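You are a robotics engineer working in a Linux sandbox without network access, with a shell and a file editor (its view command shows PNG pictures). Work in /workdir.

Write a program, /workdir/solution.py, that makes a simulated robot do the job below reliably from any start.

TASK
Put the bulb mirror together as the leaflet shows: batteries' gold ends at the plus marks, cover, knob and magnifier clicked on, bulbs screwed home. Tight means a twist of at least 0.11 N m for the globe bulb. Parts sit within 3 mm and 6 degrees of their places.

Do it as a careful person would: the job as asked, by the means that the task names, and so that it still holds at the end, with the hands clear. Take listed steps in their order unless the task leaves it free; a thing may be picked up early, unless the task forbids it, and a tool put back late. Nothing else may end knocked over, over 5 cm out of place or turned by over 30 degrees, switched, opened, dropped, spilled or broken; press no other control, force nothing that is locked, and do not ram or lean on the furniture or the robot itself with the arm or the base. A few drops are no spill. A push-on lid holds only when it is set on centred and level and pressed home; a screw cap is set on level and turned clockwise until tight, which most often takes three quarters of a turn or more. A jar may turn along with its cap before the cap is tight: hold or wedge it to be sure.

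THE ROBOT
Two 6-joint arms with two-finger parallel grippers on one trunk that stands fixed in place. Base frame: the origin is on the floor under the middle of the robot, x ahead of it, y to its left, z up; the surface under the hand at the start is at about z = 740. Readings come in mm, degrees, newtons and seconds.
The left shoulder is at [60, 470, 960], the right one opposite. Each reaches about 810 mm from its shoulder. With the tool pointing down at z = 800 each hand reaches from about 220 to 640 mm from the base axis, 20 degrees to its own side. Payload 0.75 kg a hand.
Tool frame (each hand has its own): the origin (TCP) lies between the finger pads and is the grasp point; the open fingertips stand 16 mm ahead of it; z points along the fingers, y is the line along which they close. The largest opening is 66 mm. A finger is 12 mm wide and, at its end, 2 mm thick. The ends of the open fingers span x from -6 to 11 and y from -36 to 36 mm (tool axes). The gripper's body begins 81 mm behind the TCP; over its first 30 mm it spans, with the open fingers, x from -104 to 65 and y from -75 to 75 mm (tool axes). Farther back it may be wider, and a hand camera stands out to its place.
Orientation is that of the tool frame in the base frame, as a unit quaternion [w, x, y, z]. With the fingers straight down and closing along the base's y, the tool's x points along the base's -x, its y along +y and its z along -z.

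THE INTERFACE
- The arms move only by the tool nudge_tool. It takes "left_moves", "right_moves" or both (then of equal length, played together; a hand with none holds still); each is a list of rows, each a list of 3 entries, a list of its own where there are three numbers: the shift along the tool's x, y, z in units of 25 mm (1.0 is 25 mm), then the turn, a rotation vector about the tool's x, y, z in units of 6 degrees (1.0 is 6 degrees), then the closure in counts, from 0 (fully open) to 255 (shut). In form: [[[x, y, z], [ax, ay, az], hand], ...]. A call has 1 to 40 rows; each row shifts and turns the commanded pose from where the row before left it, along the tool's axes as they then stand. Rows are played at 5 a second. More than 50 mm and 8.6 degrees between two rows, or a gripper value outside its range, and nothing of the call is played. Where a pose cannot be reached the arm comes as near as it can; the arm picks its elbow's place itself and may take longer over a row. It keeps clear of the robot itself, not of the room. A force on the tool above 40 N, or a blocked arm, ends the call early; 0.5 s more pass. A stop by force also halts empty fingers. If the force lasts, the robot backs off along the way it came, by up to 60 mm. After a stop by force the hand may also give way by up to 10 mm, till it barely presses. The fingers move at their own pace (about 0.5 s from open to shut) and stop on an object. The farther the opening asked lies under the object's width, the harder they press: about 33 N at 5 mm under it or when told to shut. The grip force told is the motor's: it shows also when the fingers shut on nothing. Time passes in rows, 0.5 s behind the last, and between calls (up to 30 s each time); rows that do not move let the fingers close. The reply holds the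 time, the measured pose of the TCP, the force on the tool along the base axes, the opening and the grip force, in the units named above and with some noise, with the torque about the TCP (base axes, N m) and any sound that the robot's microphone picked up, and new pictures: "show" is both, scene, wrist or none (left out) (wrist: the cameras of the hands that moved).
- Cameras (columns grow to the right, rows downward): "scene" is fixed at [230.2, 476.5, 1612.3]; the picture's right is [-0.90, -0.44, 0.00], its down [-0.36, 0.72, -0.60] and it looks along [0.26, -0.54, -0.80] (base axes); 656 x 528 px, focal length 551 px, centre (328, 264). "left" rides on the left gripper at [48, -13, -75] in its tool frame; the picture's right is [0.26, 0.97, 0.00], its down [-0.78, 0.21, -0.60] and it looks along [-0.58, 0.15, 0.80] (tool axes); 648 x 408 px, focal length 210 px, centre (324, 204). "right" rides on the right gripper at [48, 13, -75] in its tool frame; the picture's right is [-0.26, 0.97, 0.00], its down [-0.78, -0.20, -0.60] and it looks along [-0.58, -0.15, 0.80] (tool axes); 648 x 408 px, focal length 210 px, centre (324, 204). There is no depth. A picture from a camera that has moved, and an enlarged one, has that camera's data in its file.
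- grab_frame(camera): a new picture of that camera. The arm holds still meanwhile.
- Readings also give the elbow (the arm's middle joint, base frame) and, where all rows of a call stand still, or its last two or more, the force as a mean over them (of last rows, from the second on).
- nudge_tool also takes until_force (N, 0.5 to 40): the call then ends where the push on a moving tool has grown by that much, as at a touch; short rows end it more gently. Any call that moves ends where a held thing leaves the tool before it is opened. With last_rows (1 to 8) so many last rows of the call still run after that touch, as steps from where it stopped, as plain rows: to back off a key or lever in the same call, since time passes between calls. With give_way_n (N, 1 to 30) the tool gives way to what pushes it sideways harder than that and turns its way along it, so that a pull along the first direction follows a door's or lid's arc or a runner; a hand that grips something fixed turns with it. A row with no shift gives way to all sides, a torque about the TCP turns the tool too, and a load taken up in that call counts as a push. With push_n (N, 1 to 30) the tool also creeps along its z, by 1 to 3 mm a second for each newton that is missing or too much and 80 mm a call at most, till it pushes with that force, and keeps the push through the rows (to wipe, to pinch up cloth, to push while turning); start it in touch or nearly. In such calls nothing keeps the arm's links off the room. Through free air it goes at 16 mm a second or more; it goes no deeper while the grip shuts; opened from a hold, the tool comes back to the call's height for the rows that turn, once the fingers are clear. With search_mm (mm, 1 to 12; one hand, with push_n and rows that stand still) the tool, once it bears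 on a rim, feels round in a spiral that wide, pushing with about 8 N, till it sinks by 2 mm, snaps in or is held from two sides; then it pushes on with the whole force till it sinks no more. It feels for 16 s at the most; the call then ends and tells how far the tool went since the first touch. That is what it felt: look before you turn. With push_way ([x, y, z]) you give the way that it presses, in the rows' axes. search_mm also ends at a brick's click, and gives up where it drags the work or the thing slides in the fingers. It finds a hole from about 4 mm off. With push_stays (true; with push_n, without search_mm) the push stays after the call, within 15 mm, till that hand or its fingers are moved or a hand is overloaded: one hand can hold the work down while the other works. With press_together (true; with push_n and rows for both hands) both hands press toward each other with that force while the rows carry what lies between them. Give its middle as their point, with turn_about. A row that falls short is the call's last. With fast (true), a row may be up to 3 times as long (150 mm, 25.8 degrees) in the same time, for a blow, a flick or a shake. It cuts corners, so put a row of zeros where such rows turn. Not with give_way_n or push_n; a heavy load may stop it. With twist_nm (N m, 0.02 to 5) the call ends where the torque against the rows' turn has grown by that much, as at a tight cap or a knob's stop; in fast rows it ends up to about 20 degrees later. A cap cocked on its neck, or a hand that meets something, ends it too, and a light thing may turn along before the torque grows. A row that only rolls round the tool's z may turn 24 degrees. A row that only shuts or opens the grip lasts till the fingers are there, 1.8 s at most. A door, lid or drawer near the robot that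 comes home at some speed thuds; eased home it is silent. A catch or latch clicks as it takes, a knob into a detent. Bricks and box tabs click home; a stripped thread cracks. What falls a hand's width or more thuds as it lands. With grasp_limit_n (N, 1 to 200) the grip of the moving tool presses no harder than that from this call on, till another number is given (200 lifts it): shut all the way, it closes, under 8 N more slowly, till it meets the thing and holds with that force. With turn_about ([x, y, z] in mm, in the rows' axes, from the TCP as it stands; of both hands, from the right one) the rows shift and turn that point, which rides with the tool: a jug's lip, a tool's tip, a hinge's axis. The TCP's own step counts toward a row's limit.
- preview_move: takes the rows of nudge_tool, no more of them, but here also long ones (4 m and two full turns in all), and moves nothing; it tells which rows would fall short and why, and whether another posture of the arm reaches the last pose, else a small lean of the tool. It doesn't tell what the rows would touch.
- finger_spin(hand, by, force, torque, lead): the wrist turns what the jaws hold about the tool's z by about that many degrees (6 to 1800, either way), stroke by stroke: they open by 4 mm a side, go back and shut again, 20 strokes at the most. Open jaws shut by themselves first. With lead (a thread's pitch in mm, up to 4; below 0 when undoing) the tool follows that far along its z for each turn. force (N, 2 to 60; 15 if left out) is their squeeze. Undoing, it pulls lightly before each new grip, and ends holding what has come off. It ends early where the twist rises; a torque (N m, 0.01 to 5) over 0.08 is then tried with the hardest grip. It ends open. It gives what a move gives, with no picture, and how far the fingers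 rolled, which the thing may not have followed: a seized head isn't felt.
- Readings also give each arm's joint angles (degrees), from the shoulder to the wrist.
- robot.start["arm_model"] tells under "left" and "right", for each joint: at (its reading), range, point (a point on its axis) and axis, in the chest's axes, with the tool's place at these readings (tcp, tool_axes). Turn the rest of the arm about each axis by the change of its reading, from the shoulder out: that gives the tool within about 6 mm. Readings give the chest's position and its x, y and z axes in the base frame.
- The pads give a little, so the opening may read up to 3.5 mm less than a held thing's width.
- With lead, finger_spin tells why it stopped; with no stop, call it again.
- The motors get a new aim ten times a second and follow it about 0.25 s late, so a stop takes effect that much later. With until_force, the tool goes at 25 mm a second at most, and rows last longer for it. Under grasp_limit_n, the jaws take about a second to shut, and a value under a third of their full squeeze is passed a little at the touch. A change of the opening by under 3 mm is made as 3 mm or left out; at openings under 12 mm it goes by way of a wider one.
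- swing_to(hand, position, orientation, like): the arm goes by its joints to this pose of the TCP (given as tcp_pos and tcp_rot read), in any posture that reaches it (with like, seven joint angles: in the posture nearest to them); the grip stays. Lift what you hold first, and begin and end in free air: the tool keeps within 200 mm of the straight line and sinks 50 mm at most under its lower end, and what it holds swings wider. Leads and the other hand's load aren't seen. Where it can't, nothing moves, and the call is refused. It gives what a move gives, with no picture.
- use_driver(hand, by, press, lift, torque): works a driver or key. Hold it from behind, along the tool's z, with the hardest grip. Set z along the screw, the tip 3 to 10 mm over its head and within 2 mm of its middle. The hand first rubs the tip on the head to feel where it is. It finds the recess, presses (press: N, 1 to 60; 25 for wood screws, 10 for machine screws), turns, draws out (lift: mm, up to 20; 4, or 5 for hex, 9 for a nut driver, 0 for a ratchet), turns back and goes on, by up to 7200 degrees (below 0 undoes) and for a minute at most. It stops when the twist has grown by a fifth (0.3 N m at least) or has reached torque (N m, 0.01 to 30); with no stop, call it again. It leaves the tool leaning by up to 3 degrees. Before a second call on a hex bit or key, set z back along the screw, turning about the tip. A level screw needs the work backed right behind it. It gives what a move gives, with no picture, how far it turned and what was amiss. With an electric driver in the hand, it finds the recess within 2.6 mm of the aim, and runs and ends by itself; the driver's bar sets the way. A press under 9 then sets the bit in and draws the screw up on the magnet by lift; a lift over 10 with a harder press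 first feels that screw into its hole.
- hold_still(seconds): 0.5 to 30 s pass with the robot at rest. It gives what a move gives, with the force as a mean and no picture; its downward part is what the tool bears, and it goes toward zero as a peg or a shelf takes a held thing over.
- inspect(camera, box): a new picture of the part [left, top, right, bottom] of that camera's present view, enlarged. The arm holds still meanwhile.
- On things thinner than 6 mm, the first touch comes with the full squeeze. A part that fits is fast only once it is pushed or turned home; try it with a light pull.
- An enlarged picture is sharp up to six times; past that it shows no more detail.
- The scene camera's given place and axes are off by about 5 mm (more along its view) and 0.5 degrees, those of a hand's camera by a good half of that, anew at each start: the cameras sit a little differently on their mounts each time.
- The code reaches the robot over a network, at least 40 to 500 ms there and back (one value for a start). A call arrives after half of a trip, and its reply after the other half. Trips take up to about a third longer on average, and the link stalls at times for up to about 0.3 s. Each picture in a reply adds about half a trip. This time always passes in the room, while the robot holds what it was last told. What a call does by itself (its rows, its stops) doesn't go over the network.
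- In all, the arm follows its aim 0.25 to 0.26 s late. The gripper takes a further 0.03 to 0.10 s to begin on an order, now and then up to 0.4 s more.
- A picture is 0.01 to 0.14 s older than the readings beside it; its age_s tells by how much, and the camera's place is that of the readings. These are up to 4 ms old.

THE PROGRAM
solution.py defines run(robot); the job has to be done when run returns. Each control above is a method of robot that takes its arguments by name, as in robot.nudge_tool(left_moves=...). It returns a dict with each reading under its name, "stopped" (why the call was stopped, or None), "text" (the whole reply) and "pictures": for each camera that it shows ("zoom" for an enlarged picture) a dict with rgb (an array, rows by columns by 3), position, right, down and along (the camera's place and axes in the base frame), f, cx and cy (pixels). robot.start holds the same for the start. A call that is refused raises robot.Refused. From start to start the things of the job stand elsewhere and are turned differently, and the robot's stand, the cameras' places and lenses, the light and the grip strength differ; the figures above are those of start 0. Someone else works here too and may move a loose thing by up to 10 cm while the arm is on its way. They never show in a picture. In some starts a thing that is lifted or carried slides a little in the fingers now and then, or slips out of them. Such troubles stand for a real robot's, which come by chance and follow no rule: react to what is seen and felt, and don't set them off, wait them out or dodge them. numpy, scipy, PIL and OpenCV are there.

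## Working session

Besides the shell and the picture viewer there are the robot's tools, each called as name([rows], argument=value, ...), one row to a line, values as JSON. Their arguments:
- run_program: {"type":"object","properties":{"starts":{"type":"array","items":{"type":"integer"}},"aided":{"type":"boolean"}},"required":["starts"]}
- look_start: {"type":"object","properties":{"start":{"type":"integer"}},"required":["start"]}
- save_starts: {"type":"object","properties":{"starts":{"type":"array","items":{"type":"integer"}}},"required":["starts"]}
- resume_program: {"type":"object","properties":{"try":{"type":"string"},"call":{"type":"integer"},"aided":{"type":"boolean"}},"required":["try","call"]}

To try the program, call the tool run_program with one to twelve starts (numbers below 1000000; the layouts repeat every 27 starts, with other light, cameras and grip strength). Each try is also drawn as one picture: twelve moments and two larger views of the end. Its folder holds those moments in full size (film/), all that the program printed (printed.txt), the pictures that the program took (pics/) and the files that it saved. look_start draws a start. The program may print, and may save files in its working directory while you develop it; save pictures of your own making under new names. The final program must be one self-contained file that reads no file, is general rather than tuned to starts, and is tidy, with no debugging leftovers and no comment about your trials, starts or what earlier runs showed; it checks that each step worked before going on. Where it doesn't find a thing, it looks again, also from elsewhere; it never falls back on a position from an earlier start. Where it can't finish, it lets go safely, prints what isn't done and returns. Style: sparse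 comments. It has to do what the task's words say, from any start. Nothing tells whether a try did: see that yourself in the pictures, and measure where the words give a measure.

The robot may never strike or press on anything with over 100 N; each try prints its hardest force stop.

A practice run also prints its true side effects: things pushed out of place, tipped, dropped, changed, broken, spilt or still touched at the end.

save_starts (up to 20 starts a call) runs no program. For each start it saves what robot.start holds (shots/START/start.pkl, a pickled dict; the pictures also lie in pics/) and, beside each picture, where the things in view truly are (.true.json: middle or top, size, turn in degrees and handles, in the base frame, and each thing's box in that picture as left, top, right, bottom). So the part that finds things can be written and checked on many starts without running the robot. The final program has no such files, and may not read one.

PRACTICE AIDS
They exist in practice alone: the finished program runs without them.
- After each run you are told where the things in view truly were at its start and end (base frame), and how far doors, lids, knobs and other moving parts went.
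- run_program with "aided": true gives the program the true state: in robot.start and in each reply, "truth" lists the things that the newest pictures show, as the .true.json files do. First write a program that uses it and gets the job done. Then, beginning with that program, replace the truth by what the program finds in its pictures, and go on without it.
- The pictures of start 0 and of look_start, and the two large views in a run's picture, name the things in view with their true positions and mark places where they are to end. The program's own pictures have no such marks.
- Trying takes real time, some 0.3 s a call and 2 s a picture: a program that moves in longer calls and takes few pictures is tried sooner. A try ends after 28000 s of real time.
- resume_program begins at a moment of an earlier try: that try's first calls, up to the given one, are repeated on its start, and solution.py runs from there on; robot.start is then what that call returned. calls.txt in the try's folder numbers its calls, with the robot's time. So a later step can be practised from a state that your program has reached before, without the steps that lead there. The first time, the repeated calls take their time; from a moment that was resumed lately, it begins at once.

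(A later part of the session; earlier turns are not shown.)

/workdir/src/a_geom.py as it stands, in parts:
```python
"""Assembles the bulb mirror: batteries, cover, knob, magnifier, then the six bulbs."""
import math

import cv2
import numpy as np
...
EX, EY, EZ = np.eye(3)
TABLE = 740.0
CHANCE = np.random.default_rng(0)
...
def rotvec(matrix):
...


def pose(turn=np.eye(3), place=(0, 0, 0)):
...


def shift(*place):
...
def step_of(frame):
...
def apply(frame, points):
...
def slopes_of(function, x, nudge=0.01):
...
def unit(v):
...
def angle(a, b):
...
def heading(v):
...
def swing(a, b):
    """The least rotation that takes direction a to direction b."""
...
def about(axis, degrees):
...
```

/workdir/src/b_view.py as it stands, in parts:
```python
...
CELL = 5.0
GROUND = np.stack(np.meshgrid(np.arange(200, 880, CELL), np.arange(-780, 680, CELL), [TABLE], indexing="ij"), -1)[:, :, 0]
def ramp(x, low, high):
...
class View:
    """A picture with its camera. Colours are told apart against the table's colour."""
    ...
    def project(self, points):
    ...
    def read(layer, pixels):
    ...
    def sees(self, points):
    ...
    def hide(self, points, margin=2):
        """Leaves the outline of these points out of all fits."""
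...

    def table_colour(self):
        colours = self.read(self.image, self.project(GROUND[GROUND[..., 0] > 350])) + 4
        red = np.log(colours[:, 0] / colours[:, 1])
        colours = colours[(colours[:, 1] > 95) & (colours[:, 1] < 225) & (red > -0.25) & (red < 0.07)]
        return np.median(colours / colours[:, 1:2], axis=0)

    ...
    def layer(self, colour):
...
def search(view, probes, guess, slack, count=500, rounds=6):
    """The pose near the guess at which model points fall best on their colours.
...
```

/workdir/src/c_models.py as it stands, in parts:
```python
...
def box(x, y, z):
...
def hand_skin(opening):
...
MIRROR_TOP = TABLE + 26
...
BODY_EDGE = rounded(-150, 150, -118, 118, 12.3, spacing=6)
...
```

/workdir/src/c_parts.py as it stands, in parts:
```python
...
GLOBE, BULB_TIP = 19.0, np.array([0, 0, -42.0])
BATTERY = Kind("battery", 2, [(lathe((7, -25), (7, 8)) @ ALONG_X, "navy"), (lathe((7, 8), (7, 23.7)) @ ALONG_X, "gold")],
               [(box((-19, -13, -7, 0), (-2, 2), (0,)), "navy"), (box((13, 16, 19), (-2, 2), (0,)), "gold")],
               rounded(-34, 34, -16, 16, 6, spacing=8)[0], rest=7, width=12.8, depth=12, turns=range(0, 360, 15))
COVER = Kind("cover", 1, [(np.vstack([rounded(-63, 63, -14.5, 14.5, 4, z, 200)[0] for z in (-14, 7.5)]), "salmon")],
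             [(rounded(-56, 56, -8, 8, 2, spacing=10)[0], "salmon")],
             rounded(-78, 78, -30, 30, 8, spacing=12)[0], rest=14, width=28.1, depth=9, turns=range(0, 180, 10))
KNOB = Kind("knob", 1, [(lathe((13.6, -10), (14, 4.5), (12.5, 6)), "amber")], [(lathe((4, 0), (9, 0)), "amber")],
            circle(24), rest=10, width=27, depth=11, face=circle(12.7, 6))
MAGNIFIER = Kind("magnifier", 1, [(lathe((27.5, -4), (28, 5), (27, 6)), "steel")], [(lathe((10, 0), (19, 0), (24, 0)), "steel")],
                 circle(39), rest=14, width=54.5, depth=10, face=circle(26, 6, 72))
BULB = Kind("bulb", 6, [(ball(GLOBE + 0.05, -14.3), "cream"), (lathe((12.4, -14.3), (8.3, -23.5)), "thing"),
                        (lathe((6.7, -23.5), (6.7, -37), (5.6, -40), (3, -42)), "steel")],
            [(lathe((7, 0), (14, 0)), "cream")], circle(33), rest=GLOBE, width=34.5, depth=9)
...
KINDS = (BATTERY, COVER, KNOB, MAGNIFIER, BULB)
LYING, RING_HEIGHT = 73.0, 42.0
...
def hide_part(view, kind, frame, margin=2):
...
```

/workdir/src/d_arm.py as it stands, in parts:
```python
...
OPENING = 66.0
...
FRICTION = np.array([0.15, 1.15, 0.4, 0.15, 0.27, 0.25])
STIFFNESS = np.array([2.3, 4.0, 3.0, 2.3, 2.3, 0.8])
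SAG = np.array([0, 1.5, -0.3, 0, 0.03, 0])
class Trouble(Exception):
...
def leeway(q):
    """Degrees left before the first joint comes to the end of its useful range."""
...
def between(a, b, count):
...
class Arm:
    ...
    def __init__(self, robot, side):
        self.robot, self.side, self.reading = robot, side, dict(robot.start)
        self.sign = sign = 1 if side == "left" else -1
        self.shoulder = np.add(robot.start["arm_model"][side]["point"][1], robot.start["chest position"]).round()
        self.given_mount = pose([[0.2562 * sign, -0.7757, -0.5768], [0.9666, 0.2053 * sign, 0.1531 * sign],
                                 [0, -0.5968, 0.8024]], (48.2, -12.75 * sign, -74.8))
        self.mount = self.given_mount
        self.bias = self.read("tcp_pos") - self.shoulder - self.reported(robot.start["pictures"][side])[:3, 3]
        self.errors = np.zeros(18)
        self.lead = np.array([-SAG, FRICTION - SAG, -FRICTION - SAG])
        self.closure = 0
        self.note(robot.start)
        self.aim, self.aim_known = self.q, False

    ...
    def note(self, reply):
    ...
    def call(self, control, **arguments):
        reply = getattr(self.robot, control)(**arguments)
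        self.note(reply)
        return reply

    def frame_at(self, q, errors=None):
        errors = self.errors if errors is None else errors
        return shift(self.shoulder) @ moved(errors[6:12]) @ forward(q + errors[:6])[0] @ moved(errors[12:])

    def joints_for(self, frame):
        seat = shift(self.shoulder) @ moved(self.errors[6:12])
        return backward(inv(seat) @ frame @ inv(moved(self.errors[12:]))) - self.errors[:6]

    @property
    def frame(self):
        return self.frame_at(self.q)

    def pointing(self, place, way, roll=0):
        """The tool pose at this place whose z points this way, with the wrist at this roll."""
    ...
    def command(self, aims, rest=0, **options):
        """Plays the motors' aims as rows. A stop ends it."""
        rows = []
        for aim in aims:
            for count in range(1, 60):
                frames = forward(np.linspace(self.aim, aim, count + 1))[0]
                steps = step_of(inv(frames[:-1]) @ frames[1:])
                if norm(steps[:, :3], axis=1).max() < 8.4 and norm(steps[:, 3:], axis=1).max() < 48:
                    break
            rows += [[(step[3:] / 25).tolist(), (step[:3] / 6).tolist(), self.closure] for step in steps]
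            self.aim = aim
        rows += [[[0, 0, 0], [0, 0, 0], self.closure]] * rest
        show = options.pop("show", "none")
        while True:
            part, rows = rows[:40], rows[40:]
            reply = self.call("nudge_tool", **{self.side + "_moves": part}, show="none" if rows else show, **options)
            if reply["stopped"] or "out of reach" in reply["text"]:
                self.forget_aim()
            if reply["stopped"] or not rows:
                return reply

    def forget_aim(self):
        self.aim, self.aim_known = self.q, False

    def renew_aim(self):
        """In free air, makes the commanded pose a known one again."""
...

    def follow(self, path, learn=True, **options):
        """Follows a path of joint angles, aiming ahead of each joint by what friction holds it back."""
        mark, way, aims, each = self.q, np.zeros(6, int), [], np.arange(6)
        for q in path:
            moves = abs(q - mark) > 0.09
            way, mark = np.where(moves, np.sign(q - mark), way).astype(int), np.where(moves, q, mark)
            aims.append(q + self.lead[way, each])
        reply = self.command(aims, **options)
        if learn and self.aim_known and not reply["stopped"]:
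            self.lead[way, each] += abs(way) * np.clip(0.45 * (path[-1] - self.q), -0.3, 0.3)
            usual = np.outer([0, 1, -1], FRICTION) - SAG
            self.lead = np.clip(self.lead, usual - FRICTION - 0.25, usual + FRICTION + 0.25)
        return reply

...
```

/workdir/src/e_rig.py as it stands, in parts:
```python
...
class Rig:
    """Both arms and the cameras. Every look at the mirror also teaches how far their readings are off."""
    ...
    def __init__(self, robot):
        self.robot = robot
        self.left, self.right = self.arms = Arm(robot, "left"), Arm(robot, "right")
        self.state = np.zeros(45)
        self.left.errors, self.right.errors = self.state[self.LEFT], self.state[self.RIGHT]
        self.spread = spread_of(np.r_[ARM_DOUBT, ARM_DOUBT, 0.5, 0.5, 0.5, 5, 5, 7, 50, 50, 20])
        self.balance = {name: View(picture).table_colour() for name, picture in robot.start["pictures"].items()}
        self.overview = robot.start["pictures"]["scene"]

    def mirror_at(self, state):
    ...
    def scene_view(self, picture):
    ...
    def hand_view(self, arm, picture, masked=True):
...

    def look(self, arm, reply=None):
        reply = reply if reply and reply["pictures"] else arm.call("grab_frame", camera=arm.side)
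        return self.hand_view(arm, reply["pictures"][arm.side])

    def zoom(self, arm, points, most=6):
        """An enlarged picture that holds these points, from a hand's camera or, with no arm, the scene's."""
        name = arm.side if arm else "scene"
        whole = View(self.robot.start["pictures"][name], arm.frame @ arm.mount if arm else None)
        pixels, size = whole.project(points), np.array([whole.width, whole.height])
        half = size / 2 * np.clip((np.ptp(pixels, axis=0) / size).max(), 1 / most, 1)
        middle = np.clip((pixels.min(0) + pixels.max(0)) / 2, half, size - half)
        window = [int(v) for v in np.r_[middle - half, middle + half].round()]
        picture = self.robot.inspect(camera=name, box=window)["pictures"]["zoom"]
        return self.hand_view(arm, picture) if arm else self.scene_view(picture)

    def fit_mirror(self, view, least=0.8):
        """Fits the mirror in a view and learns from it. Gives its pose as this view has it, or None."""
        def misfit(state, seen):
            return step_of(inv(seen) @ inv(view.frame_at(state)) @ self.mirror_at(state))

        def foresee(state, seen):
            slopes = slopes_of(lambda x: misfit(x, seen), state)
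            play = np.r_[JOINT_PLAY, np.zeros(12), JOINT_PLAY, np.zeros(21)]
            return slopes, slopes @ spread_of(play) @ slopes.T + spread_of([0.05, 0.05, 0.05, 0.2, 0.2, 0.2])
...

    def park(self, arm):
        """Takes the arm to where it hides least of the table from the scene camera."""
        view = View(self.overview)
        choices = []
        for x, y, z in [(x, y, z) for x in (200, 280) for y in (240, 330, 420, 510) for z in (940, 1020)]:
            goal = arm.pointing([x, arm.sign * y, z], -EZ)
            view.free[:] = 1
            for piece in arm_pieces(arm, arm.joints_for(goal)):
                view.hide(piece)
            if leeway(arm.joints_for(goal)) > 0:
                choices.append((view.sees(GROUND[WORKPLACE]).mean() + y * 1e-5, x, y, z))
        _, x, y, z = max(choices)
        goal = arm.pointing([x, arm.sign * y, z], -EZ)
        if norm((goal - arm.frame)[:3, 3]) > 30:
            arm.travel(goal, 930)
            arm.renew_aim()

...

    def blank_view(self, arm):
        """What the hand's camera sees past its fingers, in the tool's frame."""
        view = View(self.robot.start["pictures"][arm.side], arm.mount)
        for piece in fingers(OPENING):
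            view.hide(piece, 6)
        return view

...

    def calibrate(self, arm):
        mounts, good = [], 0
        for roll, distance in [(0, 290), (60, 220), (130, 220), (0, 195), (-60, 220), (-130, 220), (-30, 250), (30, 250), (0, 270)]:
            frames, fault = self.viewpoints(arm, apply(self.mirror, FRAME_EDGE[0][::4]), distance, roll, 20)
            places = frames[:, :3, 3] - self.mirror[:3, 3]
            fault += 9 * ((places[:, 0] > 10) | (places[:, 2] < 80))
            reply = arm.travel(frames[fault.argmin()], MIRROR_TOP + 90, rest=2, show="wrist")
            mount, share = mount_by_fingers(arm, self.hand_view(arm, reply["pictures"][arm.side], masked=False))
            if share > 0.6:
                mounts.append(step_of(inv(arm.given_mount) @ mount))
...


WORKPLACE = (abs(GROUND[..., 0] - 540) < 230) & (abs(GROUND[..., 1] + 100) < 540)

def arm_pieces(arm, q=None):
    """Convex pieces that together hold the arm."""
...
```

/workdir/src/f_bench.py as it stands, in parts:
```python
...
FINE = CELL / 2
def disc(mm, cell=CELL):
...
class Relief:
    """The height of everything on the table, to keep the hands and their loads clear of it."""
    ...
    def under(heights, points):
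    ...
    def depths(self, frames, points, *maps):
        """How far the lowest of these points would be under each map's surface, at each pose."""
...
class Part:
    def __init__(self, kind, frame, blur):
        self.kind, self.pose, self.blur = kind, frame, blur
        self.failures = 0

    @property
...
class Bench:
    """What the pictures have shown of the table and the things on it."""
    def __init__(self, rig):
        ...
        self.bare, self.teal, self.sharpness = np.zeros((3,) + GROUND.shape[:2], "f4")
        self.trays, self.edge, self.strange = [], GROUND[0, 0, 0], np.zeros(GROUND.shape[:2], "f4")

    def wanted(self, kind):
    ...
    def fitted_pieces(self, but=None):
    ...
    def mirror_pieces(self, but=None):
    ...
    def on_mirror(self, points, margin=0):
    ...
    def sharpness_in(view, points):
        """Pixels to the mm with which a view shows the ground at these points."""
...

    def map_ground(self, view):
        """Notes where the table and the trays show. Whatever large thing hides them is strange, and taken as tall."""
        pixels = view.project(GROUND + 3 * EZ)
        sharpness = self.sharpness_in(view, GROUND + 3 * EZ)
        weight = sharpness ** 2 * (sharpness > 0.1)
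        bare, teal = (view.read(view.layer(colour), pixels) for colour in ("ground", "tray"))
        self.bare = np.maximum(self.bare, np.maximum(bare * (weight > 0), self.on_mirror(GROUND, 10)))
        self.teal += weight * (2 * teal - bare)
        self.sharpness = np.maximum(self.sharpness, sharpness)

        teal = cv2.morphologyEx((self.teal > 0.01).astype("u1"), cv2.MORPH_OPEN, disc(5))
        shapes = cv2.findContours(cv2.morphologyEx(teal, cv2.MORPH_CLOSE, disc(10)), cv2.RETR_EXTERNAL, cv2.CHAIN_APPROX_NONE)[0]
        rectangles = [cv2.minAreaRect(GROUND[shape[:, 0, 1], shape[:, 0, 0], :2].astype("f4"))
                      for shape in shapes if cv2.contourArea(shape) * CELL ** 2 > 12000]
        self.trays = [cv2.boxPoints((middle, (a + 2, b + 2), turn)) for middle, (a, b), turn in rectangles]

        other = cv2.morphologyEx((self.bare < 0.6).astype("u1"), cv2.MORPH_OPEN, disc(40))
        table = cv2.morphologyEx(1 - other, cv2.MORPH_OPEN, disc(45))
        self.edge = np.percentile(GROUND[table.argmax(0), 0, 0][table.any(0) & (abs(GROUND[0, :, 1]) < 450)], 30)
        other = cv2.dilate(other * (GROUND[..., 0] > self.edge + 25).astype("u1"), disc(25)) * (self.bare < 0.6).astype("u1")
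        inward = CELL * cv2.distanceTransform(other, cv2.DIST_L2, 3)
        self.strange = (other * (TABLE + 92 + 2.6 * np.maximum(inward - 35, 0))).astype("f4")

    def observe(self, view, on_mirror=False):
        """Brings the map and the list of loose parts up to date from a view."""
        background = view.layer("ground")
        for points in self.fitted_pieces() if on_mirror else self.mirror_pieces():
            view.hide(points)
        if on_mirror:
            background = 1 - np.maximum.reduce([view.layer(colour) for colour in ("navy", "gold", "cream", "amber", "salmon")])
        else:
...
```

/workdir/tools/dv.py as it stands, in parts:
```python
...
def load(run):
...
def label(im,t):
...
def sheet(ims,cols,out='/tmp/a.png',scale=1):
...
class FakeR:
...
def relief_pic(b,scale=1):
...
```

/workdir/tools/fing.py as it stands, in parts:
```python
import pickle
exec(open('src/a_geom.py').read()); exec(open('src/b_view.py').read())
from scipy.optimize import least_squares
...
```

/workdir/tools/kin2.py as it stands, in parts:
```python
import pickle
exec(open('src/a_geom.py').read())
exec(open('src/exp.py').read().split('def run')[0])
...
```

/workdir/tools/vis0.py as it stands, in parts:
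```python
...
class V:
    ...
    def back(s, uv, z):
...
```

```bash
cd /workdir
python - <<'EOF'
import re
s=open('src/a_geom.py').read()
s=s.replace("import math\n","import math\nimport re\n")
open('src/a_geom.py','w').write(s)

s=open('src/d_arm.py').read()
s=s.replace("        self.closure = 0\n","        self.closure, self.load, self.clicked = 0, None, False\n")
s=s.replace('''        self.note(reply)
        return reply

    def frame_at''','''        self.note(reply)
        self.clicked |= bool(re.search("heard:.*(snap|click)", reply["text"]))
        if reply["stopped"] or "out of reach" in reply["text"]:
            self.forget_aim()
        if self.load and self.width < self.load.kind.width - 6:
            lost, self.load = self.load, None
            raise Trouble(f"the {lost.kind.name} slipped out of the {self.side} hand")
        return reply

    def nudge(self, rows, **options):
        return self.call("nudge_tool", **{self.side + "_moves": rows}, **options)

    def still(self, count):
        return [[[0, 0, 0], [0, 0, 0], self.closure]] * count

    def frame_at''')
a=s.index("        rows += [[[0, 0, 0], [0, 0, 0], self.closure]] * rest"); b=s.index("    def forget_aim")
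s=s[:a]+'''        rows += self.still(rest)
        show = options.pop("show", "none")
        while True:
            part, rows = rows[:40], rows[40:]
            reply = self.nudge(part, show="none" if rows else show, **options)
            if reply["stopped"] or not rows:
                return reply

    def roll(self, degrees, pace=24, rest=0, **options):
        count = math.ceil(abs(degrees) / pace)
        self.aim = self.aim + [0, 0, 0, 0, 0, degrees]
        return self.nudge([[[0, 0, 0], [0, 0, degrees / count / 6], self.closure]] * count + self.still(rest), **options)

'''+s[b:]
a=s.index("    def follow("); 
s=s[:a]+'''    def follow(self, path, learn=True, ahead=0, **options):
        """Follows a path of joint angles, aiming ahead of each joint by what friction holds it back."""
        mark, way, aims, each = self.q, np.zeros(6, int), [], np.arange(6)
        for q in path:
            moves = abs(q - mark) > 0.09
            way, mark = np.where(moves, np.sign(q - mark), way).astype(int), np.where(moves, q, mark)
            aims.append(q + self.lead[way, each])
        reply = self.command(np.array(aims) + ahead, **options)
        if learn and self.aim_known:
            self.lead[way, each] += abs(way) * np.clip(0.45 * (path[-1] - self.q), -0.3, 0.3)
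            usual = np.outer([0, 1, -1], FRICTION) - SAG
            self.lead = np.clip(self.lead, usual - FRICTION - 0.25, usual + FRICTION + 0.25)
        return reply

    def line(self, start, goal, pace):
        step = step_of(inv(start) @ goal)
        frames = between(start, goal, int(max(norm(step[3:]) / pace, norm(step[:3]) / 5)) + 1)
        if norm(step[3:]) > 6:
            frames = np.concatenate([frames[:-1], between([start, *frames][-2], goal, 4)[[1, 2, 3]]])
        return list(self.joints_for(frames))

    def go(self, goal, pace=20, **options):
        return self.follow(self.line(self.frame, goal, pace), **options)

    def rise(self, mm, **options):
        reply = self.go(shift(0, 0, mm) @ self.frame, learn=False, **options)
        self.renew_aim()
        return reply

    def travel(self, goal, relief, **options):
        """Rises clear of what stands in the way, swings over and comes straight down on the goal."""
        if not self.aim_known:
            self.rise(25)
        start, q = self.frame, self.joints_for(goal)
        count = int(max(abs(q - self.q).max() / 7, norm((goal - start)[:3, 3]) / 32)) + 1
        frames = self.frame_at(np.linspace(self.q, q, count + 1))
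        points = hand_skin(self.width)
        if self.load:
            points = np.vstack([points, apply(self.load.pose, self.load.kind.hull[::7])])
        lifts = relief.depths(frames, points, np.maximum(relief.wide, TABLE + 28))[0] + (18 if self.load else 24)
        heights = frames[:, 2, 3] + np.clip(lifts, 0, 200)
        heights = np.minimum(np.maximum.accumulate(heights), np.maximum.accumulate(heights[::-1])[::-1])
        frames[:, 2, 3] = np.maximum.reduce([heights, np.r_[heights[1:], 0], np.r_[0, heights[:-1]]])
        path = self.line(start, frames[0], 25) if frames[0, 2, 3] > start[2, 3] + 1 else []
        path += list(self.joints_for(frames[1:]))
        path += self.line(frames[-1], goal, 20) if frames[-1, 2, 3] > goal[2, 3] + 1 else []
        reply = self.follow(path, learn=False, **options)
        if reply["stopped"]:
            raise Trouble(f"the {self.side} arm was stopped on its way: {reply['stopped']}")
        return reply

    def settle(self, goal, point=(0, 0, 0), within=0.8, tries=5):
        """Brings a point of the tool to where the goal has it; the height matters less."""
        for _ in range(tries):
            miss = apply(self.frame, point) - apply(goal, point)
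            if norm(miss * [1, 1, 0.4]) < within and norm(rotvec(inv(goal) @ self.frame)) < 1.2:
                return
            self.go(goal)

    def torques(self, q, point, force):
        return np.degrees(force @ slopes_of(lambda x: apply(self.frame_at(x), point), q)) / 1000

    def bear(self, frame, point, force, **options):
        """Leans straight down with this force on what is under a point of the tool."""
        q = self.joints_for(frame)
        torque = self.torques(q, point, -force * EZ)
        return self.command([q - SAG + FRICTION * np.tanh(2 * torque) + torque / STIFFNESS], **options)

    def relax(self):
        self.follow([self.q], learn=False)

    def grip(self, opening, **options):
        self.closure = int(round(255 * (1 - np.clip(opening, 0, OPENING) / OPENING)))
        return self.nudge(self.still(1), **options)

    def let_go(self, opening):
        self.load = None
        self.grip(opening)
'''
open('src/d_arm.py','w').write(s)

s=open('src/e_rig.py').read()
s=s.replace("        self.overview = robot.start[\"pictures\"][\"scene\"]\n","")
a=s.index("    def look(self"); b=s.index("    def zoom(")
s=s[:a]+'''    def look(self, arm, reply=None):
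        reply = reply or arm.call("grab_frame", camera=arm.side)
        view = self.hand_view(arm, reply["pictures"][arm.side])
        if arm.load:
            hide_part(view, arm.load.kind, view.tool @ arm.load.pose, 5)
        return view

    def overview(self):
        return self.scene_view(self.robot.grab_frame(camera="scene")["pictures"]["scene"])

'''+s[b:]
s=s.replace("def fit_mirror(self, view, least=0.8)","def fit_mirror(self, view, least=0.72)")
a=s.index("    def park(self"); b=s.index("    def blank_view")
s=s[:a]+'''    def parking_place(self, arm):
        """Where the arm hides least of the table from the scene camera."""
        view, choices = View(self.robot.start["pictures"]["scene"]), []
        for place in box((200, 280), arm.sign * np.array([330, 420, 510]), (940, 1020)):
            goal = arm.pointing(place, -EZ)
            view.free[:] = 1
            for piece in arm_pieces(arm, arm.joints_for(goal)):
                view.hide(piece)
            if leeway(arm.joints_for(goal)) > 0:
                choices.append((view.sees(GROUND[WORKPLACE]).mean() + abs(place[1]) * 1e-5, goal))
        return max(choices, key=lambda choice: choice[0])[1]

'''+s[b:]
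a=s.index("    def calibrate("); b=s.index("WORKPLACE = ")
s=s[:a].rstrip()+"\n\n\n"+s[b:]
open('src/e_rig.py','w').write(s)

s=open('src/f_bench.py').read()
s=s.replace('''        self.failures = 0
''','''        self.failed_grasps = []
''')
s=s.replace("def __init__(self, kind, frame, blur):","def __init__(self, kind, frame, blur=1.0):")
s=s.replace("self.trays, self.edge, self.strange = [], GROUND[0, 0, 0], np.zeros(GROUND.shape[:2], \"f4\")","self.trays, self.edge, self.strange = [], GROUND[0, 0, 0], np.full(GROUND.shape[:2], TABLE + 92, \"f4\")")
a=s.index("    def map_ground"); b=s.index("    def observe")
s=s[:a]+'''    def map_ground(self, view):
        """Notes where the table and the trays show."""
        pixels = view.project(GROUND + 3 * EZ)
        sharpness = self.sharpness_in(view, GROUND + 3 * EZ)
        weight = sharpness ** 2 * (sharpness > 0.1)
        bare, teal = (view.read(view.layer(colour), pixels) for colour in ("ground", "tray"))
        self.bare = np.maximum(self.bare, np.maximum(bare * (weight > 0), self.on_mirror(GROUND, 10)))
        self.teal += weight * (2 * teal - bare)
        self.sharpness = np.maximum(self.sharpness, sharpness)
        teal = cv2.morphologyEx((self.teal > 0.01).astype("u1"), cv2.MORPH_OPEN, disc(5))
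        shapes = cv2.findContours(cv2.morphologyEx(teal, cv2.MORPH_CLOSE, disc(10)), cv2.RETR_EXTERNAL, cv2.CHAIN_APPROX_NONE)[0]
        self.trays = [cv2.boxPoints(cv2.minAreaRect(GROUND[shape[:, 0, 1], shape[:, 0, 0], :2].astype("f4")))
                      for shape in shapes if cv2.contourArea(shape) * CELL ** 2 > 12000]

    def chart(self):
        """Finds the table's edge. Whatever large thing hides the table is strange, and taken as tall."""
        covered = 1 - cv2.morphologyEx((self.bare > 0.6).astype("u1"), cv2.MORPH_OPEN, disc(5))
        large = cv2.morphologyEx(covered, cv2.MORPH_OPEN, disc(40))
        table = cv2.morphologyEx(1 - large, cv2.MORPH_OPEN, disc(45))
        self.edge = np.percentile(GROUND[table.argmax(0), 0, 0][table.any(0) & (abs(GROUND[0, :, 1]) < 450)], 30)
        strange = cv2.dilate(large * (GROUND[..., 0] > self.edge + 25).astype("u1"), disc(25)) * covered
        strange = cv2.morphologyEx(strange, cv2.MORPH_CLOSE, disc(25))
        inward = CELL * cv2.distanceTransform(strange, cv2.DIST_L2, 3)
        self.strange = cv2.dilate((strange * (TABLE + 92 + 2.6 * np.maximum(inward - 45, 0))).astype("f4"), disc(5))

'''+s[b:]
s=s.replace('''        for points in self.fitted_pieces() if on_mirror else self.mirror_pieces():
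            view.hide(points)
''','''        view.hide_all(self.fitted_pieces() if on_mirror else self.mirror_pieces())
''')
open('src/f_bench.py','w').write(s)

s=open('src/b_view.py').read()
s=s.replace('''    def table_colour(self):''','''    def hide_all(self, bodies, margin=2):
        for points in bodies:
            self.hide(points, margin)

    def table_colour(self):''')
open('src/b_view.py','w').write(s)
EOF
cat > src/g_plan.py <<'EOF'


# ---------------------------------------------------------------- planning

DOWN = np.diag([-1.0, 1, -1])
FINGERTIP = np.array([2.9, 0, 16.7])
LOOSE_FIT = 9.0  # a bulb stands this much higher before it is screwed in
HOPELESS = 99.0


def holds(kind, leans, flip=0):
    """The part's poses in the tool's frame, with the tool leaning about its closing line."""
    leans = np.asarray(leans, float)
    places = np.tile(kind.contact, leans.shape + (1,))
    if kind is not BULB:
        tip = FINGERTIP[2] - kind.contact[2] - 4 * abs(np.sin(np.radians(leans)))
        places[..., 2] = FINGERTIP[2] - tip / np.cos(np.radians(leans))
    return pose((about(EZ, flip) @ DOWN @ about(EY, leans)).swapaxes(-1, -2), places)


ROUND = pose(about(EZ, np.arange(0, 360, 10)))
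# The poses of a part that look alike, and the ways to hold it.
TWINS = {BATTERY: pose(about(EX, [0, -8, 8, -16, 16])), COVER: ROUND[::18], KNOB: ROUND, MAGNIFIER: ROUND, BULB: ROUND}
HOLDS = {BATTERY: np.vstack([holds(BATTERY, range(-40, 41, 5), flip) for flip in (0, 180)]),
         COVER: holds(COVER, range(-44, 45, 4)), KNOB: holds(KNOB, range(-44, 13, 4)),
         MAGNIFIER: holds(MAGNIFIER, range(-44, 13, 4)), BULB: holds(BULB, range(-116, -19, 4))}


def gape(kind):
    return min(kind.width + 17, OPENING)


def effort(arm, frames, relief, opening):
    """How awkward each tool pose is: stretched, leaning or close to things."""
    q = arm.joints_for(frames)
    room = np.minimum(leeway(q), leeway(arm.joints_for(shift(0, 0, 40) @ frames)) + 4)
    tilt = angle(frames[..., :3, 2], -EZ)
    cost = 2 * ramp(room, 12, 0) ** 2 + 2.5 * ramp(q[..., 2], 120, 163) ** 2 + (tilt / 45) ** 2 + (q[..., 5] / 300) ** 2
    usable = (room > 0) & (tilt < 66)
    cost = np.where(usable, cost, HOPELESS)
    if usable.any():
        close, near, wide = relief.depths(frames[usable], hand_skin(opening), relief.close, relief.near, relief.wide)
        cost[usable] += 5 * ramp(close, -1, 5) + 1.5 * ramp(near, -2, 4) + 0.7 * ramp(wide, -2, 8) + HOPELESS * (close > 6)
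    return cost


def best_grasps(arm, kind, frame, ways, relief, opening, shunned=()):
    """For each way of holding a part at this pose, the least effort and its tool pose."""
    frames = frame @ TWINS[kind][:, None] @ inv(ways)
    cost = effort(arm, frames, relief, opening)
    if kind is not BULB or frame[2, 2] < 0.9:
        cost += (frames[..., 2, 1] / 0.3) ** 2
    for grasp in shunned:
        cost += 2 * ramp(np.einsum("...ij,ij", frames[..., :3, :3], grasp[:3, :3]), 2.5, 3)
    twin, each = cost.argmin(0), np.arange(len(ways))
    return cost[twin, each], frames[twin, each]


def slide(places, pins, pulls, steps=16):
    """The mirror's way, as x, y and turn, when it is pulled by a pin at these offsets from its middle."""
    way = [places]
    for _ in range(steps):
        turn = np.degrees(np.cross(pins, pulls / steps)[:, 2] / (127 ** 2 + (pins ** 2).sum(1)))
        turned = np.einsum("nij,nj->ni", about(EZ, turn), pins)
        way.append(way[-1] + pulls / steps + pins - turned + np.outer(turn, EZ))
        pins = turned
    return np.stack(way, 1)


def mirror_poses(places):
    return pose(about(EZ, places[..., 2]), places * [1, 1, 0] + MIRROR_TOP * EZ)


class Planner:
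    def __init__(self, bench):
        self.bench, self.rig = bench, bench.rig

    def entry(self, seat):
        return shift(0, 0, LOOSE_FIT * (seat.kind is BULB)) @ self.rig.mirror @ seat.pose

    def fitting(self, arm, seat, ways, relief):
        return best_grasps(arm, seat.kind, self.entry(seat), ways, relief, seat.kind.width + 10)

    def free_spots(self, kind, relief, count=90):
        """Poses in which a part could be laid on the bare table."""
        clearance = self.clearance(relief)
        places = GROUND[(GROUND[..., 0] > self.bench.edge + (55 if kind is BULB else 10 + kind.size)) & (GROUND[..., 0] < 620)]
        room = Relief.under(clearance, places)
        places = places[room > min(max(kind.size + 22, 52 * (kind is BULB)), np.percentile(room, 97))]
        odds = np.exp(-self.stretch(places).max(0) / 70)
        places = CHANCE.choice(places, count, p=odds / odds.sum())
        turns = about(EZ, CHANCE.uniform(0, 360, count)) @ about(EY, (LYING + 3) * (kind is BULB))
        return pose(turns, places + kind.rest * EZ)

    @staticmethod
    def clearance(relief):
        return FINE * cv2.distanceTransform((relief.close < TABLE + 2).astype("u1"), cv2.DIST_L2, 5)

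    def stretch(self, points):
        return np.array([norm((points - arm.shoulder)[..., :2], axis=-1) for arm in self.rig.arms])

    def relays(self, seat, relief):
        """Spots on the table, the effort of reaching each with either arm and each hold, and the effort from there on."""
        kind, spots = seat.kind, self.free_spots(seat.kind, relief)
        reach = {arm: np.array([best_grasps(arm, kind, spot, HOLDS[kind], relief, gape(kind))[0] for spot in spots])
                 for arm in self.rig.arms}
        onward = np.min([(reach[arm] + self.fitting(arm, seat, HOLDS[kind], relief)[0]).min(1) for arm in reach], axis=0)
        return spots, reach, onward + 1.5

    def pickup(self, seat, parts, arms):
        """The best part for this seat, the arm and the grasp. A part may have to be laid down on its way."""
        kind, relief = seat.kind, self.bench.relief()
        onward = {arm: self.fitting(arm, seat, HOLDS[kind], relief)[0] for arm in arms}
        grasps = []
        for part in parts:
            around = self.bench.relief(but=part)
            grasps += [(part, arm, *best_grasps(arm, kind, upright(part), HOLDS[kind], around, gape(kind), part.failed_grasps))
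                       for arm in arms]
        if min((cost + onward[arm]).min() for _, arm, cost, _ in grasps) > 6:
            _, reach, rest = self.relays(seat, relief)
            onward = {arm: np.minimum(onward[arm], (reach[arm] + rest[:, None]).min(0)) for arm in arms}
        part, arm, cost, frames = min(grasps, key=lambda entry: (entry[2] + onward[entry[1]]).min())
        way = (cost + onward[arm]).argmin()
        if (cost + onward[arm])[way] >= HOPELESS:
            raise Trouble(f"there is no way to bring a {kind.name} to its place")
        return arm, part, frames[way]

    def laying(self, arm, seat=None):
        """Where to lay the held part down: the effort, with all that follows till it is seated, and the tool pose."""
        kind, relief = arm.load.kind, self.bench.relief()
        spots, _, rest = self.relays(seat, relief) if seat else (self.free_spots(kind, relief), None, 0)
        costs, frames = zip(*[best_grasps(arm, kind, spot, arm.load.pose[None], relief, gape(kind)) for spot in spots])
        costs = np.ravel(costs) + np.minimum(rest, 50)
        return costs.min(), frames[costs.argmin()][0]

    def screwing(self, seat):
        """The arm and the way of the tool's z for turning a bulb."""
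        centre, relief, choices = self.entry(seat)[:3, 3] - 4 * EZ, self.bench.relief(but=seat), []
        for arm in self.rig.arms:
            bearings = heading(centre - arm.shoulder) + np.array([0, -25, 25])
            ways = (about(EZ, bearings)[:, None] @ about(EY, -np.arange(0, 29, 2)) @ -EZ).reshape(-1, 3)
            frames = np.stack([arm.pointing(centre, ways, roll) for roll in range(-120, 121, 30)]) @ shift(0, 0, -8)
            cost = effort(arm, frames, relief, 46).max(0) + (angle(ways, -EZ) / 14) ** 2
            choices.append((cost.min(), arm, ways[cost.argmin()]))
        cost, arm, way = min(choices, key=lambda choice: choice[0])
        if cost >= HOPELESS:
            raise Trouble(f"{seat.name} is out of reach")
        return arm, way

    def discomfort(self, places, step):
        """How far the open seats would be from the shoulders with the mirror at these places."""
        frames, total = mirror_poses(places), 0
        for seat in self.bench.seats:
            if not seat.done:
                points = apply(frames, seat.pose[None, :3, 3])[:, 0]
                cost = (np.maximum(self.stretch(points) - (565 if seat.kind is BULB else 530), 0) / 65) ** 2
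                parts = np.array([part.place for part in self.bench.loose if part.kind is seat.kind])
                if seat.kind is not BULB and len(parts):
                    cost += 1.5 * ramp(self.stretch(parts), 600, 700).mean(1)[:, None]
                cost = cost.min(0)
                total += (1.0 if seat in step else 0.45) * (cost + 4 * np.maximum(cost - 1.7, 0))
        return total

    def pulls(self, place, count, clearance):
        """Random pulls at the free sockets that the arms can make and that take the mirror into nothing."""
        sockets = np.array([seat.pose[:3, 3] + BULB_TIP for seat in self.bench.seats if seat.kind is BULB and not seat.filled])
        mirror = mirror_poses(place)
        pins = apply(mirror, CHANCE.choice(sockets, count)) + KNOB.rest * EZ
        sides = (self.stretch(pins) + CHANCE.normal(0, 40, (2, count))).argmin(0)
        outward = (pins - np.array([arm.shoulder for arm in self.rig.arms])[sides]) * [1, 1, 0]
        leans = np.degrees(np.arcsin(ramp(norm(outward, axis=1) + CHANCE.uniform(0, 35, count), 555, 755)))
        spins = heading(outward) + CHANCE.uniform(-1, 1, count) * np.where(leans > 10, 30, 80)
        grasps = pose(about(EZ, spins), pins) @ inv(holds(KNOB, -np.minimum(leans, 52)))
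        pulls = about(EZ, CHANCE.uniform(0, 360, count)) @ EX * CHANCE.uniform(15, 230, (count, 1))
        ways = slide(np.tile(place, (count, 1)), (pins - mirror[:3, 3]) * [1, 1, 0], pulls)
        frames = mirror_poses(ways)
        tools = frames @ (inv(mirror) @ grasps)[:, None]
        room = np.array([leeway(arm.joints_for(tools[:, ::4])).min(1) for arm in self.rig.arms])[sides, np.arange(count)]
        rims = apply(frames, BODY_EDGE[0][::3])
        gaps, overhang = Relief.under(clearance, rims), self.bench.edge - rims[..., 0].min(2)
        good = (room > 3) & (gaps >= np.minimum(gaps[:, :1] - 3, 12)).all((1, 2)) & (abs(ways[:, -1, 2] - place[2]) < 50)
        good &= (overhang <= np.maximum(overhang[:, :1], 55)).all(1) & (ways[..., 0] >= min(place[0], self.bench.edge + 105)).all(1)
        parts = np.array([part.place for part in self.bench.loose] + [np.zeros(3)])
        beyond = np.maximum(abs(apply(inv(frames[:, -1]), parts)[..., :2]) - [150, 118], 0)
        cost = 0.9 + norm(pulls, axis=1) / 600 + (leans / 60) ** 2 + 0.4 * ramp(overhang[:, -1], 10, 55)
        cost += ramp(norm(beyond, axis=2), 55, 20).sum(1) + 0.5 * ramp(gaps[:, -1].min(1), 20, 5)
        return sides[good], tools[good], ways[good, -1], cost[good]

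    def pull(self, step):
        """The first of up to two pulls that bring the seats well into reach: arm, tool poses and the mirror's end."""
        place = self.rig.state[Rig.MIRROR].copy()
        best, choice = self.discomfort(place[None], step)[0], None
        if best < 1.5 or not self.bench.wanted(BULB):
            return None
        relief, table = self.bench.relief(), self.bench.relief(mirror=False)
        clearance, points = self.clearance(table), hand_skin(gape(KNOB))
        sides, tools, ends, costs = self.pulls(place, 3000, clearance)
        if not len(ends):
            return None
        clear = (relief.depths(tools[:, 0], points, relief.near)[0] < 0) & (table.depths(tools[:, ::4], points, table.wide)[0] < -8).all(1)
        totals = costs + self.discomfort(ends, step)
        ranked = [n for n in np.argsort(totals) if clear[n]]
        for n in ranked[:15] + ranked[15::max(1, len(ranked) // 25)]:
            _, _, further, more = self.pulls(ends[n], 300, clearance)
            total = min([totals[n], *(costs[n] + more + self.discomfort(further, step))]) + 0.03 * (totals[n] - totals[ranked[0]])
            if total < best:
                best, choice = total, (self.rig.arms[sides[n]], tools[n], ends[n])
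        return choice

    def lookout(self, arm):
        """The pose from which the hand's camera would show most of what is not yet well seen, and that gain."""
        view, count = self.rig.blank_view(arm), 150
        places = CHANCE.uniform([300, -100, 940], [500, 480, 1040], (count, 3)) * [1, arm.sign, 1]
        frames = arm.pointing(places, unit(CHANCE.normal(0, 0.15, (count, 3)) - EZ), CHANCE.uniform(-120, 120, count))
        frames = frames[leeway(arm.joints_for(frames)) > 3]
        cells, known = GROUND[::4, ::4], self.bench.sharpness[::4, ::4]
        weight = np.where(WORKPLACE[::4, ::4], 1, 0.3) * (self.stretch(cells).min(0) < 800) * (cells[..., 0] > 280)
        gains = []
        for frame in frames:
            view.frame = frame @ arm.mount
            gains.append((weight * np.maximum(np.minimum(Bench.sharpness_in(view, cells), 0.45) - known, 0)).sum() / 0.45 / weight.sum())
        return max(gains), frames[np.argmax(gains)]


def upright(part):
    return part.pose if part.kind is BULB else pose(swing(part.pose[:3, 2], EZ) @ part.pose[:3, :3], part.place)
EOF
cat > /tmp/t1.py <<'EOF'
exec(open('/workdir/tools/dv.py').read())
B=pickle.load(open('/workdir/tools/benches.pkl','rb'))
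print(type(B), list(B)[:3]); e=B[1]; print(type(e), e.keys() if isinstance(e,dict) else [type(x) for x in e])
print(str(e['loose'] if isinstance(e,dict) else e[0])[:300])
EOF
python /tmp/t1.py
```

```text
<class 'dict'> [1, 2, 3]
<class 'dict'> dict_keys(['loose', 'trays', 'edge', 'strange', 'state'])
[('cover', array([[ -0.03,  -1.  ,   0.  , 440.35],
       [  1.  ,  -0.03,  -0.  , 201.65],
       [  0.  ,   0.  ,   1.  , 758.14],
       [  0.  ,   0.  ,   0.  ,   1.  ]]), np.float64(0.7184089041561899)), ('bulb', array([[  -0.15,   -0.93,   -0.33,  501.38],
       [   0.35,   -0.36,    0.87, -
```

```bash
cd /workdir && cat > tools/plansim.py <<'EOF'
exec(open('/workdir/tools/dv.py').read())
B=pickle.load(open('/workdir/tools/benches.pkl','rb'))
KN={k.name:k for k in KINDS}
def bench_of(k):
    e=B[k]; rig=Rig(FakeR(k)); rig.state[:]=e['state']; b=Bench(rig)
    b.loose=[Part(KN[n],T,bl) for n,T,bl in e['loose']]; b.trays=e['trays']; b.edge=e['edge']; b.strange=e['strange']; return b
def tilt(T): return angle(T[:3,2],-EZ)
if __name__=='__main__':
  for k in map(int,sys.argv[1:]):
    b=bench_of(k); rig=b.rig; P=Planner(b); t0=time.time(); out=[f'start {k} edge {b.edge:.0f} M {rig.state[42:].round()}']
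    try:
      for step in b.steps:
        for _ in range(4):
            c=P.pull(step)
            if not c: break
            rig.state[42:]=c[2]; out.append(f'PULL {c[0].side[0]} t{tilt(c[1][0]):.0f} -> {c[2].round()} d={P.discomfort(c[2][None],step)[0]:.1f}')
        for seat in sorted(step,key=lambda s:-P.stretch(P.entry(s)[:3,3]).min()):
            for _ in range(4):
                arm,part,G=P.pickup(seat,[p for p in b.loose if p.kind is seat.kind],rig.arms)
                cp=effort(arm,G[None],b.relief(but=part),gape(part.kind))[0]
                b.loose.remove(part); arm.load=Part(part.kind,inv(G)@part.pose)
                c,F=P.fitting(arm,seat,arm.load.pose[None],b.relief())
                if c[0]>5:
                    c2,F2=P.laying(arm,seat)
                    if c2<c[0]:
                        b.loose.append(Part(part.kind,F2@arm.load.pose)); arm.load=None; out.append(f'[relay {part.kind.name} {arm.side[0]} {cp:.1f}/{c2:.1f} {part.place[:2].round()}->{F2[:2,3].round()}]'); continue
                s=f'{seat.kind.name[:3]} {arm.side[0]} {cp:.1f}(t{tilt(G):.0f})/{c[0]:.1f}(t{tilt(F[0]):.0f})'
                arm.load=None; seat.filled=True
                if seat.kind is BULB:
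                    a,w=P.screwing(seat); s+=f' s{a.side[0]}{angle(w,-EZ):.0f}'
                seat.done=True; out.append(s); break
            else: raise Trouble('loop')
    except Trouble as e: out.append('TROUBLE '+str(e))
    print(' | '.join(out),f'{time.time()-t0:.0f}s',flush=True)
EOF
(python tools/plansim.py 1 2 3 4 7 8 > /tmp/p1.txt 2>&1 &  OMP_NUM_THREADS=1 python tools/plansim.py 11 13 16 19 22 25 > /tmp/p2.txt 2>&1; wait); cat /tmp/p1.txt /tmp/p2.txt
```

```text
start 1 edge 295 M [ 523. -117.  -88.] | PULL r t0 -> [ 435. -110. -121.] d=4.7 | PULL r t0 -> [ 421. -105. -128.] d=3.0 | bat l 0.1(t10)/1.2(t10) | bat l 6.0(t22)/1.7(t15) | cov l 0.4(t20)/1.4(t20) | kno r 0.5(t8)/0.0(t8) | mag r 0.0(t0)/0.0(t0) | bul r 0.7(t36)/0.5(t32) sr16 | bul r 0.6(t34)/0.7(t36) sr14 | bul r 0.8(t14)/1.9(t60) sl12 | TROUBLE there is no way to bring a bulb to its place 9s
start 2 edge 300 M [ 525. -100.  -90.] | PULL r t0 -> [ 458.  -88. -117.] d=10.3 | PULL l t14 -> [411. -82. -97.] d=2.0 | bat l 0.2(t5)/0.6(t5) | bat l 0.3(t15)/1.0(t15) | cov l 0.6(t12)/0.9(t12) | kno r 0.0(t8)/0.3(t8) | mag r 0.0(t0)/0.0(t0) | bul r 0.5(t31)/0.7(t36) sl16 | bul r 0.3(t24)/0.4(t24) sl8 | bul r 0.7(t36)/0.5(t32) sl8 | TROUBLE there is no way to bring a bulb to its place 5s
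start 3 edge 295 M [ 510. -118.  186.] | PULL r t45 -> [ 412. -101.  190.] d=3.4 | bat l 0.5(t25)/1.7(t25) | bat l 0.3(t15)/1.3(t15) | cov l 0.4(t20)/1.6(t20) | kno r 0.6(t8)/0.3(t8) | mag r 0.0(t0)/0.0(t0) | bul r 0.8(t36)/0.7(t36) sr14 | bul r 0.8(t36)/0.7(t36) sr10 | bul r 1.1(t39)/0.7(t36) sr6 | bul l 0.6(t32)/1.2(t48) sr0 | bul l 1.3(t32)/0.8(t40) sr6 | bul l 1.0(t34)/2.7(t48) sr8 5s
start 4 edge 295 M [538. -70.  87.] | PULL r t10 -> [ 440. -125.   47.] d=4.4 | bat r 1.8(t15)/1.8(t15) | [relay battery l 0.2/2.2 [492. 233.]->[334.  28.]] | bat r 0.1(t10)/0.6(t10) | TROUBLE there is no way to bring a cover to its place 6s
start 7 edge 290 M [ 525. -100. -112.] | PULL l t29 -> [441. -76. -79.] d=2.8 | PULL r t10 -> [399. -65. -91.] d=1.0 | bat l 0.1(t0)/0.6(t0) | bat l 0.1(t10)/1.0(t10) | cov l 0.4(t8)/0.8(t8) | kno r 0.1(t4)/0.4(t4) | mag r 0.1(t0)/0.0(t0) | bul r 0.7(t36)/0.9(t36) sl10 | bul l 1.0(t43)/0.5(t32) sl6 | bul r 0.3(t6)/2.2(t64) sl4 | bul r 0.7(t29)/1.7(t56) sr0 | [relay bulb l 0.3/5.1 [612. 283.]->[400. 381.]] | bul l 0.2(t20)/3.2(t56) sr6 | [relay bulb l 0.8/3.7 [587. 140.]->[430. 416.]] | bul l 0.4(t28)/1.7(t48) sr6 7s
start 8 edge 290 M [ 524. -127.   -5.] | PULL r t0 -> [ 414. -160.   14.] d=3.8 | [relay battery l 0.1/2.2 [488. 353.]->[330.   2.]] | bat r 0.0(t5)/0.6(t5) | [relay battery l 0.0/2.3 [419. 286.]->[337.  13.]] | bat r 0.1(t5)/0.6(t5) | cov r 6.7(t32)/1.2(t32) | kno r 0.0(t4)/0.0(t4) | mag r 0.0(t4)/0.0(t4) | bul r 0.2(t20)/0.2(t20) sr0 | bul r 0.8(t41)/0.5(t28) sr4 | bul r 1.4(t11)/2.3(t64) sr4 | bul l 0.5(t27)/1.0(t40) sr12 | bul l 1.3(t48)/4.2(t48) sr8 | [relay bulb l 0.4/3.2 [554.  89.]->[370.  20.]] | bul r 0.7(t36)/0.9(t40) sr6 10s
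start 11 edge 345 M [ 552. -123.    8.] | PULL r t0 -> [ 451. -154.    2.] d=4.3 | bat r 2.0(t30)/1.3(t30) | [relay battery l 0.6/2.6 [405. 144.]->[387.  30.]] | bat r 0.2(t15)/0.7(t15) | TROUBLE there is no way to bring a cover to its place 5s
start 13 edge 340 M [ 618. -102.  -80.] | PULL r t19 -> [ 502. -104. -121.] d=22.5 | PULL l t31 -> [ 447. -101.  -97.] d=7.1 | PULL r t0 -> [445. -77. -91.] d=3.2 | bat l 0.9(t10)/0.7(t10) | TROUBLE there is no way to bring a battery to its place 5s
start 16 edge 300 M [ 501. -134.  177.] | PULL r t0 -> [ 422. -151.  193.] d=3.7 | [relay battery l 0.0/2.5 [498. 245.]->[347.  27.]] | bat r 0.1(t15)/0.8(t15) | bat l 0.3(t20)/4.6(t21) | TROUBLE there is no way to bring a cover to its place 5s
start 19 edge 295 M [523. -97. -95.] | PULL l t22 -> [ 462. -100.  -71.] d=4.1 | PULL r t0 -> [404. -59. -99.] d=0.8 | bat l 0.0(t0)/0.6(t0) | bat l 0.1(t5)/1.0(t5) | cov l 0.2(t4)/0.8(t4) | kno r 0.0(t0)/0.1(t0) | mag r 0.0(t0)/0.0(t0) | bul l 0.2(t20)/0.4(t20) sl12 | bul r 0.5(t32)/0.7(t36) sl6 | bul r 0.4(t16)/1.5(t52) sl2 | bul r 1.0(t43)/1.1(t44) sr0 | bul l 1.4(t22)/2.7(t48) sr4 | bul l 2.7(t21)/2.4(t64) sr0 4s
start 22 edge 290 M [ 477. -133.  -88.] | PULL r t15 -> [ 429. -106.  -75.] d=3.2 | bat l 0.2(t15)/0.9(t15) | bat l 0.6(t30)/1.8(t30) | PULL r t0 -> [399. -40. -93.] d=0.1 | cov l 0.1(t4)/0.7(t4) | kno r 0.9(t8)/0.4(t8) | mag r 0.0(t4)/0.0(t4) | bul l 0.8(t39)/0.5(t32) sl8 | bul r 0.6(t32)/0.7(t32) sl4 | bul r 0.5(t20)/1.2(t48) sl4 | [relay bulb r 0.0/3.2 [ 585. -501.]->[ 360. -250.]] | bul r 0.8(t40)/0.7(t36) sr0 | [relay bulb l 0.4/4.5 [586. 147.]->[435. 415.]] | bul l 0.5(t29)/1.8(t48) sr4 | [relay bulb l 1.8/3.4 [638. 293.]->[458. 433.]] | bul l 0.4(t28)/1.3(t48) sr6 10s
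start 25 edge 290 M [525. -50. -90.] | PULL l t9 -> [461. -39. -68.] d=2.8 | bat l 1.1(t5)/0.8(t5) | bat l 2.6(t25)/1.0(t25) | PULL r t0 -> [429. -15. -83.] d=0.1 | cov l 0.2(t4)/0.7(t4) | kno r 0.0(t4)/0.3(t4) | mag r 0.0(t4)/0.0(t4) | bul l 0.2(t20)/0.2(t20) sl6 | bul l 0.2(t20)/0.2(t20) sl4 | bul r 0.4(t28)/0.6(t28) sl4 | bul r 1.0(t43)/0.7(t36) sr8 | bul l 0.6(t30)/2.0(t52) sr2 | bul r 1.6(t26)/2.0(t60) sr4 5s
```

```bash
cd /workdir && cat > /tmp/t2.py <<'EOF'
import sys; sys.argv=['x']
exec(open('/workdir/tools/plansim.py').read().split("if __name__")[0])
for k in (1,2,13,4,11,16,8):
    b=bench_of(k); P=Planner(b); print('start',k)
    for p in b.loose:
        r=b.relief(but=p); cs=[best_grasps(a,p.kind,upright(p),HOLDS[p.kind],r,gape(p.kind))[0] for a in b.rig.arms]
        if min(c.min() for c in cs)>1 or p.kind is COVER: print('  ',p.kind.name,p.place.round(),'hd',heading(-p.pose[:,2] if p.kind is BULB else p.pose[:,0]).round(),'pitch',angle(p.pose[:3,2],EZ).round(),[c.min().round(1) for c in cs],P.stretch(p.place).round())
ims=[]
for k in (1,2,13,4,11,16):
    b=bench_of(k); ims.append(label(relief_pic(b),k))
sheet(ims,2)
EOF
python /tmp/t2.py
```

```text
start 1
   cover [440. 202. 758.] hd 92.0 pitch 0.0 [np.float64(0.4), np.float64(99.0)] [465. 772.]
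   bulb [ 501. -335.  763.] hd -69.0 pitch 68.0 [np.float64(99.0), np.float64(1.4)] [918. 461.]
   battery [488. 330. 747.] hd -24.0 pitch 0.0 [np.float64(6.5), np.float64(99.0)] [450. 907.]
   bulb [567.  57. 758.] hd 14.0 pitch 70.0 [np.float64(8.9), np.float64(99.0)] [654. 731.]
   bulb [765. 325. 759.] hd 158.0 pitch 72.0 [np.float64(99.0), np.float64(99.0)] [ 719. 1062.]
start 2
   cover [434. 190. 758.] hd 94.0 pitch 0.0 [np.float64(0.5), np.float64(99.0)] [467. 758.]
   bulb [529.  91. 759.] hd -6.0 pitch 70.0 [np.float64(1.8), np.float64(99.0)] [603. 732.]
   bulb [646. 296. 766.] hd 60.0 pitch 80.0 [np.float64(1.2), np.float64(99.0)] [611. 965.]
start 13
   cover [482. 220. 756.] hd 89.0 pitch 0.0 [np.float64(2.2), np.float64(99.0)] [490. 809.]
   battery [556.  91. 748.] hd 2.0 pitch 0.0 [np.float64(2.9), np.float64(99.0)] [625. 749.]
start 4
   cover [426. 231. 758.] hd 90.0 pitch 0.0 [np.float64(0.1), np.float64(99.0)] [437. 791.]
   bulb [667. 283. 757.] hd 133.0 pitch 86.0 [np.float64(7.7), np.float64(99.0)] [635. 968.]
start 11
   cover [469. 216. 760.] hd 90.0 pitch 0.0 [np.float64(0.0), np.float64(99.0)] [482. 799.]
   bulb [585. 130. 764.] hd -103.0 pitch 82.0 [np.float64(1.5), np.float64(99.0)] [625. 797.]
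   bulb [647. 297. 764.] hd -106.0 pitch 70.0 [np.float64(1.5), np.float64(99.0)] [612. 966.]
start 16
   cover [430. 231. 758.] hd 90.0 pitch 0.0 [np.float64(0.5), np.float64(99.0)] [441. 793.]
   bulb [550.  72. 758.] hd 71.0 pitch 69.0 [np.float64(2.1), np.float64(99.0)] [631. 731.]
   bulb [ 542. -336.  764.] hd 36.0 pitch 77.0 [np.float64(99.0), np.float64(3.0)] [939. 500.]
   bulb [725. 313. 759.] hd 117.0 pitch 72.0 [np.float64(99.0), np.float64(99.0)] [ 683. 1027.]
start 8
   cover [353. 138. 753.] hd 77.0 pitch 0.0 [np.float64(5.7), np.float64(6.4)] [443. 675.]
```

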